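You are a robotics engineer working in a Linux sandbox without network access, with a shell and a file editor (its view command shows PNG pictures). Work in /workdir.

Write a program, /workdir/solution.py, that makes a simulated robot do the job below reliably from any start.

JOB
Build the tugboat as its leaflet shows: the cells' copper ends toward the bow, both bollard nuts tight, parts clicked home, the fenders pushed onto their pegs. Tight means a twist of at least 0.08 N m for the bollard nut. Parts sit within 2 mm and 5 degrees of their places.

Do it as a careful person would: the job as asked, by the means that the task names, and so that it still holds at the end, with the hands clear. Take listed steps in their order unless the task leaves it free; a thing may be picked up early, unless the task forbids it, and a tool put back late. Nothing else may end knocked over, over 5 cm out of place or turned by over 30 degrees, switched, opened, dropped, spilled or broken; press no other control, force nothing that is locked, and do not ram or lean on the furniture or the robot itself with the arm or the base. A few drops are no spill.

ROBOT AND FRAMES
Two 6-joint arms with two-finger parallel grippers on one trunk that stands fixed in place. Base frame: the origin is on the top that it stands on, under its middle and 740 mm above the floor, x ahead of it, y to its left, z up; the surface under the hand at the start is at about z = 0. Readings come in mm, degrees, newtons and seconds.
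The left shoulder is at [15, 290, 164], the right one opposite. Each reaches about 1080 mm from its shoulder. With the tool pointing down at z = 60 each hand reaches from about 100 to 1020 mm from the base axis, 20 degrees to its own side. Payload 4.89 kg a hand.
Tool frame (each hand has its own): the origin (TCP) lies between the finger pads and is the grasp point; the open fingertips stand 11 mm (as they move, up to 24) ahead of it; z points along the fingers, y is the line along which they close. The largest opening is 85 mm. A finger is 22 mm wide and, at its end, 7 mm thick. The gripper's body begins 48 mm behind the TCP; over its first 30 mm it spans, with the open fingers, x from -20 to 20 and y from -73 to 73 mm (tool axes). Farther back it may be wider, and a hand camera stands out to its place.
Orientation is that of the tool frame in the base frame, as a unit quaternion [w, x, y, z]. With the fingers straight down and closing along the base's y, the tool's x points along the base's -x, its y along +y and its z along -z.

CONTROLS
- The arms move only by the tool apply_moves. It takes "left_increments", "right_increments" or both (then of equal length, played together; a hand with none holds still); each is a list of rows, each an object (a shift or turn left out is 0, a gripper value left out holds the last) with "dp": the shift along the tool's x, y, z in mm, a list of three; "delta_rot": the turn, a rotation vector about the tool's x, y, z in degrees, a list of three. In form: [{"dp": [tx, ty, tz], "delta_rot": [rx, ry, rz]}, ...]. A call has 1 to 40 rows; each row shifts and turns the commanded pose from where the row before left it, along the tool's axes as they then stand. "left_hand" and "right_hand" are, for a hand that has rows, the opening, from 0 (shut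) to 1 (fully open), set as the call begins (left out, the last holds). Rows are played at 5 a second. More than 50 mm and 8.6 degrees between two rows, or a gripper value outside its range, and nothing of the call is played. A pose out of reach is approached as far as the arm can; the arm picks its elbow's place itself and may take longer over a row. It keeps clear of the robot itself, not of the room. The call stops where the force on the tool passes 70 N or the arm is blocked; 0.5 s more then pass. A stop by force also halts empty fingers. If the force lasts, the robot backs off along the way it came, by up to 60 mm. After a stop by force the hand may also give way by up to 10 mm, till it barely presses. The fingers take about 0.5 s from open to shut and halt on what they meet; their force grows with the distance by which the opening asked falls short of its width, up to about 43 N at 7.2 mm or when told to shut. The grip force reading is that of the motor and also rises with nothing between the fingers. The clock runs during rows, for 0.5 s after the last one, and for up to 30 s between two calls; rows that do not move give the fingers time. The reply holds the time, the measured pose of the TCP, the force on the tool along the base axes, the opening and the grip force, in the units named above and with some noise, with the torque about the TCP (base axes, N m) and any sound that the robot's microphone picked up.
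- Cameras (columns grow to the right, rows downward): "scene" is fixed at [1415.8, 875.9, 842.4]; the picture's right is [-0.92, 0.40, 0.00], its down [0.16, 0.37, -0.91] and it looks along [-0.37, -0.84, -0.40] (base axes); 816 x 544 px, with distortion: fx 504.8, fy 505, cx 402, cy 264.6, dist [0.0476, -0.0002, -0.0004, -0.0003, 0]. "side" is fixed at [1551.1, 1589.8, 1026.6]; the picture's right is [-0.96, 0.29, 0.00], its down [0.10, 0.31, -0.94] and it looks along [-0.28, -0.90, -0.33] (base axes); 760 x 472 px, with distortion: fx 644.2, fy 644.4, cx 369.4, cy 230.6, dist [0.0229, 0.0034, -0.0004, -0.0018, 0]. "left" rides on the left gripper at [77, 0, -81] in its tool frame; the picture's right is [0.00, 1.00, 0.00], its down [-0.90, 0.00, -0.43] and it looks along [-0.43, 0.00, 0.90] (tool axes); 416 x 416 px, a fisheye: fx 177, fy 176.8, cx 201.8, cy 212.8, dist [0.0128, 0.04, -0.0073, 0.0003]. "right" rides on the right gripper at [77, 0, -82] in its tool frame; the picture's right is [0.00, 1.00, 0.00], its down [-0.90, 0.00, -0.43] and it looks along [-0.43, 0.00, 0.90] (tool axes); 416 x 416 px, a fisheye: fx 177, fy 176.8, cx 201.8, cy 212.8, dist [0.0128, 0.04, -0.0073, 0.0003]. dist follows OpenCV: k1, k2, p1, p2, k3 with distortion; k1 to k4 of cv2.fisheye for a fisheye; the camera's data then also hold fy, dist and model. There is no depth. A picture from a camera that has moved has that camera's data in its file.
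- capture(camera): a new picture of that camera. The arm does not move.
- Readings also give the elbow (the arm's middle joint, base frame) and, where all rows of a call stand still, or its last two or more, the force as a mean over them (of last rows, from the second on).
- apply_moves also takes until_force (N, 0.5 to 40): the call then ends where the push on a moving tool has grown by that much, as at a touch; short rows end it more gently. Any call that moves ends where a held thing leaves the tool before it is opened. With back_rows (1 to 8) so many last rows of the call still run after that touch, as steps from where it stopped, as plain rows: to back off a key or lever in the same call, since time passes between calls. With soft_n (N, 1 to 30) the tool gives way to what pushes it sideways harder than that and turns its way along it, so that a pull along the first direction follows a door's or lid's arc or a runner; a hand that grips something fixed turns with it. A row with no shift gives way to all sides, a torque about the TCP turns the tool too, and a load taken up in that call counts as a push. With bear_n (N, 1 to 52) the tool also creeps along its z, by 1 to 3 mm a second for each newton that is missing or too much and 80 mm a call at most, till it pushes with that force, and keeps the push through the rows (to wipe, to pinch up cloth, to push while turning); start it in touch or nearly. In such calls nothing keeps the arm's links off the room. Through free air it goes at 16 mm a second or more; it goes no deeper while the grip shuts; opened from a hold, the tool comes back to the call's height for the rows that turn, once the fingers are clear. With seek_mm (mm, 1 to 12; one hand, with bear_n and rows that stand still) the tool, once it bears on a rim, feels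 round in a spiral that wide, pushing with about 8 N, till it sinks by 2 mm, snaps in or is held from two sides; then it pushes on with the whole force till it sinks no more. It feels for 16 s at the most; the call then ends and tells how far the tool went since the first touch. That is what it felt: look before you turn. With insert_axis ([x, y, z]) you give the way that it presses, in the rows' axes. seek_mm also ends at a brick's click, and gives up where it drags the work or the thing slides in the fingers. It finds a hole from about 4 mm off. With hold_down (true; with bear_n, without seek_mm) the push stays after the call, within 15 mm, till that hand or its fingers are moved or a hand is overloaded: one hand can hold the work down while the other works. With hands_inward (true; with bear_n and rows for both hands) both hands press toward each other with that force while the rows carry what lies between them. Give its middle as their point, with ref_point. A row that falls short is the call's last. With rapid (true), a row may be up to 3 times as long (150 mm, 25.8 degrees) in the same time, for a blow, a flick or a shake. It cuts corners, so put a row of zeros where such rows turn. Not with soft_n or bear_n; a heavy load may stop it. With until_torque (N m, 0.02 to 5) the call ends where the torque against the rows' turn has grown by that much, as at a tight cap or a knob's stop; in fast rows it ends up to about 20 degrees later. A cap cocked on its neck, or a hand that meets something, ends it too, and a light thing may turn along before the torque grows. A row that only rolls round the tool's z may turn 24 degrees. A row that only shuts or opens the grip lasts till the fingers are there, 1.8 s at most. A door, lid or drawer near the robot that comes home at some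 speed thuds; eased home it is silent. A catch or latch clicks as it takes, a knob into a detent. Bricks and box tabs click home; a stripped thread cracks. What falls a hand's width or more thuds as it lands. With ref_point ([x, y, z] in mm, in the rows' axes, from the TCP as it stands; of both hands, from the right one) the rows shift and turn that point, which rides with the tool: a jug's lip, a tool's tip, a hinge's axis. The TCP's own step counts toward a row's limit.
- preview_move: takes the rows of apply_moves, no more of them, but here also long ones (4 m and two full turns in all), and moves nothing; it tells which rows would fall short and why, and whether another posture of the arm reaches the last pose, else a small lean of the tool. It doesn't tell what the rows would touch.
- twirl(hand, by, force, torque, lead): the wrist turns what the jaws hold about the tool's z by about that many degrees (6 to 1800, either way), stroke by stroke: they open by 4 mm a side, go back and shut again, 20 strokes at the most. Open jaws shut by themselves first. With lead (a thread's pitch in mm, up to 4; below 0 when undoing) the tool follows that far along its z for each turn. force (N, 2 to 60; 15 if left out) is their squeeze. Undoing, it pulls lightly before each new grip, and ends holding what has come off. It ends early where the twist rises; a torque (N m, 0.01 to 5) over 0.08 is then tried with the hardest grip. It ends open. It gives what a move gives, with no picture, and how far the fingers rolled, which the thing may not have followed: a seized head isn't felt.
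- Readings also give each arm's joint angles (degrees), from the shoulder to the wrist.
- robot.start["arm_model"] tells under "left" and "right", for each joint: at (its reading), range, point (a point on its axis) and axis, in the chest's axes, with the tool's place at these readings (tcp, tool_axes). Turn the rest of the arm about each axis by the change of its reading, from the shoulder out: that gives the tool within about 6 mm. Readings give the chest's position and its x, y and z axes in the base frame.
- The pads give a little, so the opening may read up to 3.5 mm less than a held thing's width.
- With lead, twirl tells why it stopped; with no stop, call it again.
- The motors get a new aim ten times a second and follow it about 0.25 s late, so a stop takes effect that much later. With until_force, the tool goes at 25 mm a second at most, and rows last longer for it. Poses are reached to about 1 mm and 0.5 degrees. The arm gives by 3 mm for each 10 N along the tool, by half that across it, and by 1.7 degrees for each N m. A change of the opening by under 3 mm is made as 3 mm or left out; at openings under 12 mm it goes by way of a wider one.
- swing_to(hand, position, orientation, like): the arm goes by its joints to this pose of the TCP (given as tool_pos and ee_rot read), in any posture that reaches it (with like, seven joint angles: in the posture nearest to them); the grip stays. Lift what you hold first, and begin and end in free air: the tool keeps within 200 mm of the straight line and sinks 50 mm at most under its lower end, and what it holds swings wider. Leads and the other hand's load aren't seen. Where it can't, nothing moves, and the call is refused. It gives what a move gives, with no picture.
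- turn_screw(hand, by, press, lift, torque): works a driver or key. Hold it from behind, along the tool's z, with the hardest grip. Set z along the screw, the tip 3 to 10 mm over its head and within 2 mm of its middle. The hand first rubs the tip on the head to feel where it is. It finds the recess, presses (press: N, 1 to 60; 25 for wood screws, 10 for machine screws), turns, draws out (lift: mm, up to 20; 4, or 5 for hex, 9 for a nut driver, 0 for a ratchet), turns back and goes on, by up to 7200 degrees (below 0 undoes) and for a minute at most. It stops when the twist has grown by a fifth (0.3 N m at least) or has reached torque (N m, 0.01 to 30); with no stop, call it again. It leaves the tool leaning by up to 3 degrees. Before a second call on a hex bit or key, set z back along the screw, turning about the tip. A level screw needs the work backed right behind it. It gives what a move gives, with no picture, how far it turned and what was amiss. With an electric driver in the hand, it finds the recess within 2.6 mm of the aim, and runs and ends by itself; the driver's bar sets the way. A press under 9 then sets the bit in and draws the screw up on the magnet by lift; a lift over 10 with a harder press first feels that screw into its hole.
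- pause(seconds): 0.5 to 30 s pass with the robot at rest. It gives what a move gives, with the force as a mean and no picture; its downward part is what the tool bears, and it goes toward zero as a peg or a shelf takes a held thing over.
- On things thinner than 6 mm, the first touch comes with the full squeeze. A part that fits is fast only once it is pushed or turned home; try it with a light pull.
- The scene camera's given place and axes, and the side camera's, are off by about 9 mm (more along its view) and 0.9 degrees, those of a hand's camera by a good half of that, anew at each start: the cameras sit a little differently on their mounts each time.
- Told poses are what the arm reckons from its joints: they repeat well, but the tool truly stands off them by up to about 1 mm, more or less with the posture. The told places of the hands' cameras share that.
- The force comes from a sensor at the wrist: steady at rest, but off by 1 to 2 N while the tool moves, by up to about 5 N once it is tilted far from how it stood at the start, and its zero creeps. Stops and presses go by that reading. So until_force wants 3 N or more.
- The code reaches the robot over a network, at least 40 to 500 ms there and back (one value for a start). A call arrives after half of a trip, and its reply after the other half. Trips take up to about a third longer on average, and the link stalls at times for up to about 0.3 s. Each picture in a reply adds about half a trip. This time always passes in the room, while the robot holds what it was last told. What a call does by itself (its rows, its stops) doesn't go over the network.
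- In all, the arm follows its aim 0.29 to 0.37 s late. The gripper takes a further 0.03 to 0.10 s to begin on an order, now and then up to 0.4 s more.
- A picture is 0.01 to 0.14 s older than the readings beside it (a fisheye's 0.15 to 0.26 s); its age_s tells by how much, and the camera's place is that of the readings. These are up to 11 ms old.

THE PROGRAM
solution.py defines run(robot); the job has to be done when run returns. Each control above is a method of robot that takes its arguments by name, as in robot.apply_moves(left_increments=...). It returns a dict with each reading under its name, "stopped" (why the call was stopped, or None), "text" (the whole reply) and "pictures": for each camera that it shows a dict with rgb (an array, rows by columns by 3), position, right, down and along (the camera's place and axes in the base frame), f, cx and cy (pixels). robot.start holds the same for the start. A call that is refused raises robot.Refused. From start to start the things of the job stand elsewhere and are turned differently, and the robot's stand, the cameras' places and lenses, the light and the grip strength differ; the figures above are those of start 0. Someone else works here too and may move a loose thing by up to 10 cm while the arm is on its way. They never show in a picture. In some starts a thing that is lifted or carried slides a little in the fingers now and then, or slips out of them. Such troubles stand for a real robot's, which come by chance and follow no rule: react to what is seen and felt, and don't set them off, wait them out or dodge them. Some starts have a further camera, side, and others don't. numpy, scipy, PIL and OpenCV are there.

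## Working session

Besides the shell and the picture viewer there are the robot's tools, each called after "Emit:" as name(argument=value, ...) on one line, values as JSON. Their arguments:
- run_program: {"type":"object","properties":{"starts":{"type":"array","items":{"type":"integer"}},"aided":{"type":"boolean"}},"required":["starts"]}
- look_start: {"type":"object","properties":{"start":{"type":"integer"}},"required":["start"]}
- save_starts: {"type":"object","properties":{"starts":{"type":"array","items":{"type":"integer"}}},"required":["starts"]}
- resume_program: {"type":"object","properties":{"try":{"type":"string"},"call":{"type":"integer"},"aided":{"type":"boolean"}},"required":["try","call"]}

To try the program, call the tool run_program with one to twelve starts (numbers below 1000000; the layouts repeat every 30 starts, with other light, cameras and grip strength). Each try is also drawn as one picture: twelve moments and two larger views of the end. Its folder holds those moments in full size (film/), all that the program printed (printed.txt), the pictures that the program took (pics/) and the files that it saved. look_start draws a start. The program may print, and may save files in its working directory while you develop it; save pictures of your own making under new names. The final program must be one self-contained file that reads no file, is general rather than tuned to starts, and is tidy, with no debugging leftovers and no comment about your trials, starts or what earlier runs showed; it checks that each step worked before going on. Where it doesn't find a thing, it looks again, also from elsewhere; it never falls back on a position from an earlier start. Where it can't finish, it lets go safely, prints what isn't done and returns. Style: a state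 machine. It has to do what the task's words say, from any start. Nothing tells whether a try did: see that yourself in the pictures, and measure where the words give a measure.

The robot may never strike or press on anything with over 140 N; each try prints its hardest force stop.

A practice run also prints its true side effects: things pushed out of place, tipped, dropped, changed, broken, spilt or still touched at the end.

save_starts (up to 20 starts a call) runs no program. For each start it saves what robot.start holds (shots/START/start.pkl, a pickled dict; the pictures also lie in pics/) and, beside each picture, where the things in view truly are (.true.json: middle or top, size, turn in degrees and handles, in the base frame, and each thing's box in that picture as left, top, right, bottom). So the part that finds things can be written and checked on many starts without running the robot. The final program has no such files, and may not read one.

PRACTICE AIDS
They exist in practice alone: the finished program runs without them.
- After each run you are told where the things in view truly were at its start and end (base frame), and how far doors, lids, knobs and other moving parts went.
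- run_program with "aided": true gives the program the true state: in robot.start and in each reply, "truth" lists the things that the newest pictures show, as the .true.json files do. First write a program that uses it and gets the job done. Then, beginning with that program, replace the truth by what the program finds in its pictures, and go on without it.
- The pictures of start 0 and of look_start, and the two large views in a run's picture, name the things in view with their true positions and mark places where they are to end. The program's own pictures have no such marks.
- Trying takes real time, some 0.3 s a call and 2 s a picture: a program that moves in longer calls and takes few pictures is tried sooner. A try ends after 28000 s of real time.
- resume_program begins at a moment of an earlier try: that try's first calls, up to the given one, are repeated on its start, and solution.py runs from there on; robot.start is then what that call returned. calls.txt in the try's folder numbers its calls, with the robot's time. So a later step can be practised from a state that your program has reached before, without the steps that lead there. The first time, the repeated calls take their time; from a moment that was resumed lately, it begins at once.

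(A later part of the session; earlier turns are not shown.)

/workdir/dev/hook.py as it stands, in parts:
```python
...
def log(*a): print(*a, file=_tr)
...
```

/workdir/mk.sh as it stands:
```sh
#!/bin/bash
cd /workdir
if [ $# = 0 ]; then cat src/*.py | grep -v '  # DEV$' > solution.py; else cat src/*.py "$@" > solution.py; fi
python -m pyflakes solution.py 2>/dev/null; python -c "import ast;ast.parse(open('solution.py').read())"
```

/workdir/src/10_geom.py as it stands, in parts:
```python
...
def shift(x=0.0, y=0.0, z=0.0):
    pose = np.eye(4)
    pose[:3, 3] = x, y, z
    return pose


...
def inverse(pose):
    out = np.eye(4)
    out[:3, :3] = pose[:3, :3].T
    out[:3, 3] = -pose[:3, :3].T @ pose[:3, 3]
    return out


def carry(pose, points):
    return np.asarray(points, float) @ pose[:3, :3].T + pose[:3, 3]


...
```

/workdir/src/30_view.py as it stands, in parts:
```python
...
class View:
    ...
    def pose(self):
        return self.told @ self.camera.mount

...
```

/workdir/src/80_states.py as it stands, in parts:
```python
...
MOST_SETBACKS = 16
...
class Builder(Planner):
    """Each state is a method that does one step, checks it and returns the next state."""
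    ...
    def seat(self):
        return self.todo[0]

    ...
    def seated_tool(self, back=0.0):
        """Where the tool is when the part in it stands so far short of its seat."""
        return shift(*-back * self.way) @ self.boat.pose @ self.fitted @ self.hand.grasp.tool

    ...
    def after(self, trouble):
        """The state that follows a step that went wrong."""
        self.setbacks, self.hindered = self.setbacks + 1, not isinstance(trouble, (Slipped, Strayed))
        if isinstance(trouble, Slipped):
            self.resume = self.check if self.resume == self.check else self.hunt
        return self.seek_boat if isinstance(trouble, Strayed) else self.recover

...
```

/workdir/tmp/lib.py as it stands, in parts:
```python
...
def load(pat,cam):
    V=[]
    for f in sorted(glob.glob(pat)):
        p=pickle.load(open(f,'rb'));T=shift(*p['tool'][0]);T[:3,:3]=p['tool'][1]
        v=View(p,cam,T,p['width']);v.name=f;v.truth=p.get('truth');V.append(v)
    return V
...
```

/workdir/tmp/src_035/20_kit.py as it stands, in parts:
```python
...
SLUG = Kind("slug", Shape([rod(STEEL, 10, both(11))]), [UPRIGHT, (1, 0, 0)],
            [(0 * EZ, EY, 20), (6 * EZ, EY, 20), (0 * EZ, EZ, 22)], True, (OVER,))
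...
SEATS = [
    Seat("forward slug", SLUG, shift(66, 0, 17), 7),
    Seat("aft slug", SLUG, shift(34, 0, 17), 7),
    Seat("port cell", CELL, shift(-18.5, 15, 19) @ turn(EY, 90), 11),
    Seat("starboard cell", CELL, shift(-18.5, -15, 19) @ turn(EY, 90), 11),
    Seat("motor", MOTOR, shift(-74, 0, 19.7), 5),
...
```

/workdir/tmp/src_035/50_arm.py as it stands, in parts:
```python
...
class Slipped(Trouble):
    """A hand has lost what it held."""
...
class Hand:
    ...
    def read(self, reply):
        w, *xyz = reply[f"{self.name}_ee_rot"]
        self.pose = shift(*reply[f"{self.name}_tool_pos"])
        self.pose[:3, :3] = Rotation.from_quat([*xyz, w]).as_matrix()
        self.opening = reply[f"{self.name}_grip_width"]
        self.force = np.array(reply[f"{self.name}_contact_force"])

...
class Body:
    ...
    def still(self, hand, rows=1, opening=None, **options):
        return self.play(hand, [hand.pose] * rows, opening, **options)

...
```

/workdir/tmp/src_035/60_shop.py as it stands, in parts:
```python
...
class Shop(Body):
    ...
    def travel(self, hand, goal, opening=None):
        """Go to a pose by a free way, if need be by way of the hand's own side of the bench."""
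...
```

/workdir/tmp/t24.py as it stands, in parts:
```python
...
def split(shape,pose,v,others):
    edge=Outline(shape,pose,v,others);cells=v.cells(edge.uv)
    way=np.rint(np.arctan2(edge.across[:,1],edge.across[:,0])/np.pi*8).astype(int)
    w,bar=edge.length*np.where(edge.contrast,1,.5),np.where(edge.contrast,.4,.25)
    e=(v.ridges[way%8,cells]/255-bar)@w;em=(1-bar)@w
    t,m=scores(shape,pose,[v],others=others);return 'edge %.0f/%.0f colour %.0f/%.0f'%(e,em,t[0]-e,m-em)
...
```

```bash
cd /workdir && echo "{'*':{0:1,1:1,4:1}}" > dev/plan.txt && cat > dev/e13.py <<'E'

import random
_S = int(os.getcwd().split('start')[-1])
_want = eval(open('/workdir/dev/plan.txt').read())['*']
_left = {SEATS[i]: n for i, n in _want.items()}
_rng = random.Random(_S); _res = []
_align = Builder.align
def _al(self):
    hand = self.hand
    if _left.get(self.seat, 0) > 0:
        _left[self.seat] -= 1
        off = np.array([_rng.uniform(-70, 5) if self.seat.kind is SLUG else _rng.uniform(-15, 45), _rng.uniform(-22, 22), 0])
        self.travel(hand, shift(*self.boat.pose[:3, :3] @ off) @ self.seated_tool(self.seat.entry + 8 + _rng.uniform(25, 45)))
        load, hand.load = hand.load, None
        self.still(hand, 3, hand.opening + 10); self.setbacks = 0
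        self.last_seen = carry(hand.pose, load.middle) + (_rng.uniform(-15, 15), _rng.uniform(-15, 15), 0)
        log(f'  DROP {load.kind.name} boat frame {carry(inverse(self.boat.pose) @ hand.pose, load.middle)}'); _res.append('d')
        raise Slipped('let go for a test')
    return _align(self)
_al.__name__ = 'align'; Builder.align = _al
def run(robot):
    b = Builder(robot); state = b.wake
    while state and b.done < 5 and b.setbacks <= MOST_SETBACKS:
        done, n = b.done, b.setbacks
        try: state = state()
        except (Trouble, robot.Refused) as t: state = b.after(t)
        if b.done > done: _res.append(f'{done}:{n} ')
    for state in (b.set_down, b.put_leaflet_back, b.withdraw):
        try: state()
        except (Trouble, robot.Refused) as t: print('not done', state.__name__, t)
    print(''.join(_res), 'done', b.done)
E
./mk.sh dev/hook.py dev/e13.py; df -h . | tail -1
```

```text
/dev/vda        252G   23G   59G  28% /
```

Emit:
run_program(starts=[93,94,97,98,103,107,113,117], aided=true)

```text
start 93: the program ran to its end; ended at 1436 s after 524 calls; force stops 0; side effects: none; picture: runs/038_start93/film.png
truly, at the start (base frame, mm): ballast slug middle [577.0, -316.0, 20.0], turned 99.0 degrees; ballast slug middle [659.0, -167.0, 20.0], turned -178.0 degrees; tugboat deck middle [610.0, -10.0, 26.0], turned 90.0 degrees; tire fender middle [459.0, -266.0, 27.0], turned 90.0 degrees; tire fender middle [459.0, -206.0, 27.0], turned 90.0 degrees; tire fender middle [411.0, -266.0, 27.0], turned 90.0 degrees; tire fender middle [411.0, -206.0, 27.0], turned 90.0 degrees; boat motor middle [510.0, -322.0, 17.0], turned -139.0 degrees; green cell middle [381.0, -328.0, 16.0], turned 174.0 degrees; green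 cell middle [518.0, -219.0, 16.0], turned -62.0 degrees; bollard nut middle [589.0, 300.0, 18.0], turned 162.0 degrees; bollard nut middle [672.0, 231.0, 18.0], turned 122.0 degrees; tugboat cabin middle [402.0, 190.0, 29.0], turned 71.0 degrees; tow winch middle [656.0, 341.0, 13.0], turned 93.0 degrees; wheelhouse middle [584.0, 155.0, 26.0], turned 180.0 degrees; smokestack middle [657.0, 145.0, 22.0], turned -95.0 degrees
truly, at the end (base frame, mm): ballast slug middle [462.0, 25.0, 26.0], turned 35.0 degrees; ballast slug middle [463.0, 57.0, 26.0], turned -29.0 degrees; tugboat deck middle [610.0, -10.0, 26.0], turned 90.0 degrees; tire fender middle [459.0, -266.0, 27.0], turned 90.0 degrees; tire fender middle [459.0, -206.0, 27.0], turned 90.0 degrees; tire fender middle [411.0, -266.0, 27.0], turned 90.0 degrees; tire fender middle [411.0, -206.0, 27.0], turned 90.0 degrees; boat motor middle [485.0, -76.0, 23.0], turned -94.0 degrees; green cell middle [477.0, -27.0, 28.0], turned 89.0 degrees; green cell middle [446.0, -26.0, 28.0], turned 89.0 degrees; bollard nut middle [589.0, 300.0, 18.0], turned 162.0 degrees; bollard nut middle [672.0, 231.0, 18.0], turned 122.0 degrees; tugboat cabin middle [402.0, 190.0, 29.0], turned 71.0 degrees; tow winch middle [656.0, 341.0, 13.0], turned 93.0 degrees; wheelhouse middle [584.0, 155.0, 26.0], turned 180.0 degrees; smokestack middle [657.0, 145.0, 22.0], turned -95.0 degrees
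d0:2 d1:2 2:0 3:0 d done 4

start 94: the program crashed; ended at 43 s after 34 calls; force stops 0; side effects: none; picture: runs/038_start94/film.png
truly, at the start (base frame, mm): ballast slug middle [534.0, -405.0, 20.0], turned -154.0 degrees; ballast slug middle [628.0, -336.0, 20.0], turned -172.0 degrees; tugboat deck middle [610.0, -110.0, 26.0], turned 90.0 degrees; tire fender middle [459.0, -366.0, 27.0], turned 90.0 degrees; tire fender middle [459.0, -306.0, 27.0], turned 90.0 degrees; tire fender middle [411.0, -366.0, 27.0], turned 90.0 degrees; tire fender middle [411.0, -306.0, 27.0], turned 90.0 degrees; boat motor middle [526.0, -263.0, 17.0], turned 34.0 degrees; green cell middle [616.0, -422.0, 16.0], turned 48.0 degrees; green cell middle [505.0, -325.0, 16.0], turned 62.0 degrees; bollard nut middle [630.0, 114.0, 18.0], turned -102.0 degrees; bollard nut middle [561.0, 105.0, 18.0], turned 135.0 degrees; tugboat cabin middle [386.0, 167.0, 29.0], turned -13.0 degrees; tow winch middle [670.0, 182.0, 19.0], turned -62.0 degrees; wheelhouse middle [508.0, 62.0, 26.0], turned 90.0 degrees; smokestack middle [473.0, 113.0, 22.0], turned -44.0 degrees
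truly, at the end (base frame, mm): ballast slug middle [534.0, -405.0, 20.0], turned -154.0 degrees; ballast slug middle [628.0, -336.0, 20.0], turned -172.0 degrees; tugboat deck middle [610.0, -110.0, 26.0], turned 90.0 degrees; tire fender middle [459.0, -366.0, 27.0], turned 90.0 degrees; tire fender middle [459.0, -306.0, 27.0], turned 90.0 degrees; tire fender middle [411.0, -366.0, 27.0], turned 90.0 degrees; tire fender middle [411.0, -306.0, 27.0], turned 90.0 degrees; boat motor middle [526.0, -263.0, 17.0], turned 34.0 degrees; green cell middle [616.0, -422.0, 16.0], turned 48.0 degrees; green cell middle [505.0, -325.0, 16.0], turned 62.0 degrees; bollard nut middle [630.0, 114.0, 18.0], turned -102.0 degrees; bollard nut middle [561.0, 105.0, 18.0], turned 135.0 degrees; tugboat cabin middle [386.0, 167.0, 29.0], turned -13.0 degrees; tow winch middle [670.0, 182.0, 19.0], turned -62.0 degrees; wheelhouse middle [508.0, 62.0, 26.0], turned 90.0 degrees; smokestack middle [473.0, 113.0, 22.0], turned -44.0 degrees
Traceback (most recent call last):
  File "solution.py", line 2549, in run
    try: state()
         ~~~~~^^
  File "solution.py", line 2490, in g
    if name in ('make_room', 'put_leaflet_back', 'calibrate'): L = self.fixtures[LEAFLET].pose; info = f'leaflet {L[:2, 3]} {spin(L)[2]:.1f}'
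                                                                   ~~~~~~~~~~~~~^^^^^^^^^
KeyError: Kind(name='leaflet', shape=<<run_path>.Shape object at 0x7fbe565af360>, downs=[(0, 0, -1)], grips=(), round=False, twins=())

start 97: the program ran to its end; ended at 1667 s after 509 calls; force stops 0; side effects: none; picture: runs/038_start97/film.png
truly, at the start (base frame, mm): ballast slug middle [624.0, -275.0, 20.0], turned -52.0 degrees; ballast slug middle [697.0, -236.0, 10.0], turned 84.0 degrees; tugboat deck middle [610.0, 40.0, 26.0], turned 90.0 degrees; tire fender middle [459.0, -216.0, 27.0], turned 90.0 degrees; tire fender middle [459.0, -156.0, 27.0], turned 90.0 degrees; tire fender middle [411.0, -216.0, 27.0], turned 90.0 degrees; tire fender middle [411.0, -156.0, 27.0], turned 90.0 degrees; boat motor middle [364.0, -288.0, 13.0], turned 31.0 degrees; green cell middle [519.0, -138.0, 16.0], turned -84.0 degrees; green cell middle [528.0, -268.0, 16.0], turned 26.0 degrees; bollard nut middle [655.0, 262.0, 18.0], turned 90.0 degrees; bollard nut middle [695.0, 349.0, 9.0], turned 97.0 degrees; tugboat cabin middle [420.0, 269.0, 29.0], turned 147.0 degrees; tow winch middle [641.0, 208.0, 19.0], turned -157.0 degrees; wheelhouse middle [508.0, 212.0, 26.0], turned 90.0 degrees; smokestack middle [564.0, 202.0, 22.0], turned -171.0 degrees
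truly, at the end (base frame, mm): ballast slug middle [464.0, 108.0, 26.0], turned 34.0 degrees; ballast slug middle [462.0, 75.0, 26.0], turned 67.0 degrees; tugboat deck middle [610.0, 40.0, 26.0], turned 90.0 degrees; tire fender middle [459.0, -216.0, 27.0], turned 90.0 degrees; tire fender middle [459.0, -156.0, 27.0], turned 90.0 degrees; tire fender middle [411.0, -216.0, 27.0], turned 90.0 degrees; tire fender middle [411.0, -156.0, 27.0], turned 90.0 degrees; boat motor middle [487.0, -26.0, 25.0], turned 84.0 degrees; green cell middle [444.0, 24.0, 28.0], turned 87.0 degrees; green cell middle [474.0, 23.0, 28.0], turned 87.0 degrees; bollard nut middle [655.0, 262.0, 18.0], turned 90.0 degrees; bollard nut middle [695.0, 349.0, 9.0], turned 97.0 degrees; tugboat cabin middle [420.0, 269.0, 29.0], turned 147.0 degrees; tow winch middle [642.0, 208.0, 19.0], turned -157.0 degrees; wheelhouse middle [508.0, 212.0, 26.0], turned 90.0 degrees; smokestack middle [565.0, 202.0, 22.0], turned -171.0 degrees
d0:2 d1:5 2:0 3:0 d done 4

start 98: the program ran to its end; ended at 1452 s after 440 calls; force stops 0; side effects: none; picture: runs/038_start98/film.png
truly, at the start (base frame, mm): ballast slug middle [374.0, -425.0, 20.0], turned 134.0 degrees; ballast slug middle [536.0, -305.0, 20.0], turned 24.0 degrees; tugboat deck middle [610.0, -110.0, 26.0], turned 90.0 degrees; tire fender middle [459.0, -366.0, 27.0], turned 90.0 degrees; tire fender middle [459.0, -306.0, 27.0], turned 90.0 degrees; tire fender middle [411.0, -366.0, 27.0], turned 90.0 degrees; tire fender middle [411.0, -306.0, 27.0], turned 90.0 degrees; boat motor middle [433.0, -429.0, 17.0], turned 107.0 degrees; green cell middle [493.0, -412.0, 16.0], turned -173.0 degrees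; green cell middle [652.0, -257.0, 16.0], turned 19.0 degrees; bollard nut middle [598.0, 67.0, 18.0], turned 130.0 degrees; bollard nut middle [691.0, 172.0, 9.0], turned 22.0 degrees; tugboat cabin middle [354.0, 159.0, 27.0], turned 93.0 degrees; tow winch middle [548.0, 77.0, 19.0], turned -39.0 degrees; wheelhouse middle [467.0, 59.0, 26.0], turned -107.0 degrees; smokestack middle [618.0, 200.0, 22.0], turned -155.0 degrees
truly, at the end (base frame, mm): ballast slug middle [460.0, -43.0, 26.0], turned 17.0 degrees; ballast slug middle [438.0, -57.0, 25.0], turned 12.0 degrees; tugboat deck middle [610.0, -110.0, 26.0], turned 90.0 degrees; tire fender middle [459.0, -366.0, 27.0], turned 90.0 degrees; tire fender middle [459.0, -306.0, 27.0], turned 90.0 degrees; tire fender middle [411.0, -366.0, 27.0], turned 90.0 degrees; tire fender middle [411.0, -306.0, 27.0], turned 90.0 degrees; boat motor middle [433.0, -429.0, 17.0], turned 107.0 degrees; green cell middle [493.0, -412.0, 16.0], turned -173.0 degrees; green cell middle [652.0, -257.0, 16.0], turned 19.0 degrees; bollard nut middle [598.0, 67.0, 18.0], turned 130.0 degrees; bollard nut middle [691.0, 172.0, 9.0], turned 22.0 degrees; tugboat cabin middle [353.0, 160.0, 27.0], turned 93.0 degrees; tow winch middle [548.0, 77.0, 19.0], turned -39.0 degrees; wheelhouse middle [467.0, 59.0, 26.0], turned -107.0 degrees; smokestack middle [618.0, 200.0, 22.0], turned -155.0 degrees
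d0:3  done 1

start 103: the program ran to its end; ended at 2080 s after 659 calls; force stops 0; side effects: none; picture: runs/038_start103/film.png
truly, at the start (base frame, mm): ballast slug middle [584.0, -176.0, 20.0], turned 88.0 degrees; ballast slug middle [508.0, -353.0, 10.0], turned 172.0 degrees; tugboat deck middle [610.0, -10.0, 26.0], turned 90.0 degrees; tire fender middle [459.0, -266.0, 27.0], turned 90.0 degrees; tire fender middle [459.0, -206.0, 27.0], turned 90.0 degrees; tire fender middle [411.0, -266.0, 27.0], turned 90.0 degrees; tire fender middle [411.0, -206.0, 27.0], turned 90.0 degrees; boat motor middle [371.0, -351.0, 10.0], turned 8.0 degrees; green cell middle [632.0, -250.0, 16.0], turned 179.0 degrees; green cell middle [642.0, -311.0, 16.0], turned 73.0 degrees; bollard nut middle [593.0, 301.0, 18.0], turned 81.0 degrees; bollard nut middle [437.0, 309.0, 18.0], turned -18.0 degrees; tugboat cabin middle [426.0, 245.0, 29.0], turned 2.0 degrees; tow winch middle [633.0, 262.0, 19.0], turned -76.0 degrees; wheelhouse middle [508.0, 162.0, 26.0], turned 90.0 degrees; smokestack middle [650.0, 345.0, 13.0], turned 95.0 degrees
truly, at the end (base frame, mm): ballast slug middle [461.0, 24.0, 26.0], turned 166.0 degrees; ballast slug middle [461.0, 57.0, 26.0], turned -114.0 degrees; tugboat deck middle [610.0, -10.0, 26.0], turned 90.0 degrees; tire fender middle [459.0, -266.0, 27.0], turned 90.0 degrees; tire fender middle [459.0, -206.0, 27.0], turned 90.0 degrees; tire fender middle [411.0, -266.0, 27.0], turned 90.0 degrees; tire fender middle [411.0, -206.0, 27.0], turned 90.0 degrees; boat motor middle [495.0, -44.0, 29.0], turned 92.0 degrees; green cell middle [477.0, -28.0, 28.0], turned 90.0 degrees; green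 cell middle [447.0, -28.0, 28.0], turned 90.0 degrees; bollard nut middle [594.0, 301.0, 18.0], turned 81.0 degrees; bollard nut middle [438.0, 309.0, 18.0], turned -18.0 degrees; tugboat cabin middle [427.0, 245.0, 29.0], turned 2.0 degrees; tow winch middle [634.0, 262.0, 19.0], turned -76.0 degrees; wheelhouse middle [509.0, 162.0, 26.0], turned 90.0 degrees; smokestack middle [650.0, 345.0, 13.0], turned 95.0 degrees
d0:4 d1:3 2:0 3:0 d done 4

start 107: the program ran to its end; ended at 942 s after 248 calls; force stops 0; side effects: none; picture: runs/038_start107/film.png
truly, at the start (base frame, mm): ballast slug middle [639.0, -196.0, 20.0], turned -58.0 degrees; ballast slug middle [501.0, -278.0, 20.0], turned -166.0 degrees; tugboat deck middle [610.0, -10.0, 26.0], turned 90.0 degrees; tire fender middle [459.0, -266.0, 27.0], turned 90.0 degrees; tire fender middle [459.0, -206.0, 27.0], turned 90.0 degrees; tire fender middle [411.0, -266.0, 27.0], turned 90.0 degrees; tire fender middle [411.0, -206.0, 27.0], turned 90.0 degrees; boat motor middle [593.0, -177.0, 17.0], turned 102.0 degrees; green cell middle [535.0, -194.0, 16.0], turned 128.0 degrees; green cell middle [525.0, -383.0, 7.0], turned -165.0 degrees; bollard nut middle [696.0, 220.0, 9.0], turned -77.0 degrees; bollard nut middle [564.0, 306.0, 18.0], turned 2.0 degrees; tugboat cabin middle [424.0, 233.0, 29.0], turned 102.0 degrees; tow winch middle [642.0, 203.0, 19.0], turned 1.0 degrees; wheelhouse middle [509.0, 318.0, 24.0], turned -165.0 degrees; smokestack middle [564.0, 205.0, 22.0], turned 172.0 degrees
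truly, at the end (base frame, mm): ballast slug middle [639.0, -196.0, 20.0], turned -58.0 degrees; ballast slug middle [446.0, 75.0, 29.0], turned 147.0 degrees; tugboat deck middle [610.0, -10.0, 26.0], turned 90.0 degrees; tire fender middle [459.0, -266.0, 27.0], turned 90.0 degrees; tire fender middle [459.0, -206.0, 27.0], turned 90.0 degrees; tire fender middle [411.0, -266.0, 27.0], turned 90.0 degrees; tire fender middle [411.0, -206.0, 27.0], turned 90.0 degrees; boat motor middle [593.0, -177.0, 17.0], turned 102.0 degrees; green cell middle [535.0, -194.0, 16.0], turned 128.0 degrees; green cell middle [525.0, -383.0, 7.0], turned -165.0 degrees; bollard nut middle [696.0, 220.0, 9.0], turned -77.0 degrees; bollard nut middle [564.0, 306.0, 18.0], turned 2.0 degrees; tugboat cabin middle [424.0, 233.0, 29.0], turned 102.0 degrees; tow winch middle [642.0, 203.0, 19.0], turned 1.0 degrees; wheelhouse middle [509.0, 318.0, 24.0], turned -165.0 degrees; smokestack middle [564.0, 205.0, 22.0], turned 172.0 degrees
d done 0

start 113: the program ran to its end; ended at 2134 s after 792 calls; force stops 0; side effects: none; picture: runs/038_start113/film.png
truly, at the start (base frame, mm): ballast slug middle [477.0, -402.0, 10.0], turned 1.0 degrees; ballast slug middle [702.0, -228.0, 10.0], turned -92.0 degrees; tugboat deck middle [610.0, -60.0, 26.0], turned 90.0 degrees; tire fender middle [459.0, -316.0, 27.0], turned 90.0 degrees; tire fender middle [459.0, -256.0, 27.0], turned 90.0 degrees; tire fender middle [411.0, -316.0, 27.0], turned 90.0 degrees; tire fender middle [411.0, -256.0, 27.0], turned 90.0 degrees; boat motor middle [530.0, -248.0, 17.0], turned -44.0 degrees; green cell middle [582.0, -259.0, 16.0], turned -168.0 degrees; green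 cell middle [605.0, -229.0, 16.0], turned -26.0 degrees; bollard nut middle [585.0, 253.0, 18.0], turned -70.0 degrees; bollard nut middle [526.0, 216.0, 18.0], turned -140.0 degrees; tugboat cabin middle [393.0, 226.0, 29.0], turned -77.0 degrees; tow winch middle [686.0, 138.0, 14.0], turned -56.0 degrees; wheelhouse middle [508.0, 112.0, 26.0], turned 90.0 degrees; smokestack middle [513.0, 162.0, 22.0], turned -72.0 degrees
truly, at the end (base frame, mm): ballast slug middle [453.0, -41.0, 26.0], turned 102.0 degrees; ballast slug middle [415.0, -94.0, 27.0], turned 175.0 degrees; tugboat deck middle [611.0, -60.0, 26.0], turned 90.0 degrees; tire fender middle [460.0, -316.0, 27.0], turned 90.0 degrees; tire fender middle [460.0, -256.0, 27.0], turned 90.0 degrees; tire fender middle [412.0, -316.0, 27.0], turned 90.0 degrees; tire fender middle [412.0, -256.0, 27.0], turned 90.0 degrees; boat motor middle [445.0, -149.0, 29.0], turned 86.0 degrees; green cell middle [464.0, -93.0, 28.0], turned 85.0 degrees; green cell middle [434.0, -91.0, 28.0], turned 86.0 degrees; bollard nut middle [586.0, 253.0, 18.0], turned -70.0 degrees; bollard nut middle [527.0, 216.0, 18.0], turned -140.0 degrees; tugboat cabin middle [394.0, 226.0, 29.0], turned -77.0 degrees; tow winch middle [687.0, 138.0, 14.0], turned -58.0 degrees; wheelhouse middle [509.0, 112.0, 26.0], turned 90.0 degrees; smokestack middle [513.0, 162.0, 22.0], turned -72.0 degrees
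d0:7 d1:4 2:1 3:0 d4:4  done 5

start 117: the program ran to its end; ended at 1149 s after 347 calls; force stops 0; side effects: none; picture: runs/038_start117/film.png
truly, at the start (base frame, mm): ballast slug middle [622.0, -348.0, 20.0], turned 76.0 degrees; ballast slug middle [523.0, -372.0, 20.0], turned 120.0 degrees; tugboat deck middle [560.0, -60.0, 26.0], turned 90.0 degrees; tire fender middle [409.0, -316.0, 27.0], turned 90.0 degrees; tire fender middle [409.0, -256.0, 27.0], turned 90.0 degrees; tire fender middle [361.0, -316.0, 27.0], turned 90.0 degrees; tire fender middle [361.0, -256.0, 27.0], turned 90.0 degrees; boat motor middle [472.0, -370.0, 17.0], turned 114.0 degrees; green cell middle [614.0, -291.0, 16.0], turned 25.0 degrees; green cell middle [552.0, -214.0, 16.0], turned -151.0 degrees; bollard nut middle [517.0, 171.0, 18.0], turned -86.0 degrees; bollard nut middle [540.0, 252.0, 18.0], turned -12.0 degrees; tugboat cabin middle [363.0, 124.0, 29.0], turned 166.0 degrees; tow winch middle [595.0, 242.0, 19.0], turned -2.0 degrees; wheelhouse middle [400.0, 258.0, 26.0], turned -89.0 degrees; smokestack middle [563.0, 149.0, 22.0], turned -165.0 degrees
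truly, at the end (base frame, mm): ballast slug middle [622.0, -348.0, 20.0], turned 76.0 degrees; ballast slug middle [471.0, -218.0, 20.0], turned 109.0 degrees; tugboat deck middle [560.0, -60.0, 26.0], turned 90.0 degrees; tire fender middle [409.0, -316.0, 27.0], turned 90.0 degrees; tire fender middle [409.0, -256.0, 27.0], turned 90.0 degrees; tire fender middle [361.0, -316.0, 27.0], turned 90.0 degrees; tire fender middle [361.0, -256.0, 27.0], turned 90.0 degrees; boat motor middle [472.0, -370.0, 17.0], turned 114.0 degrees; green cell middle [615.0, -291.0, 16.0], turned 25.0 degrees; green cell middle [552.0, -214.0, 16.0], turned -151.0 degrees; bollard nut middle [517.0, 171.0, 18.0], turned -86.0 degrees; bollard nut middle [540.0, 252.0, 18.0], turned -12.0 degrees; tugboat cabin middle [363.0, 124.0, 29.0], turned 166.0 degrees; tow winch middle [595.0, 242.0, 19.0], turned -2.0 degrees; wheelhouse middle [400.0, 258.0, 26.0], turned -89.0 degrees; smokestack middle [563.0, 149.0, 22.0], turned -165.0 degrees
d done 0
```

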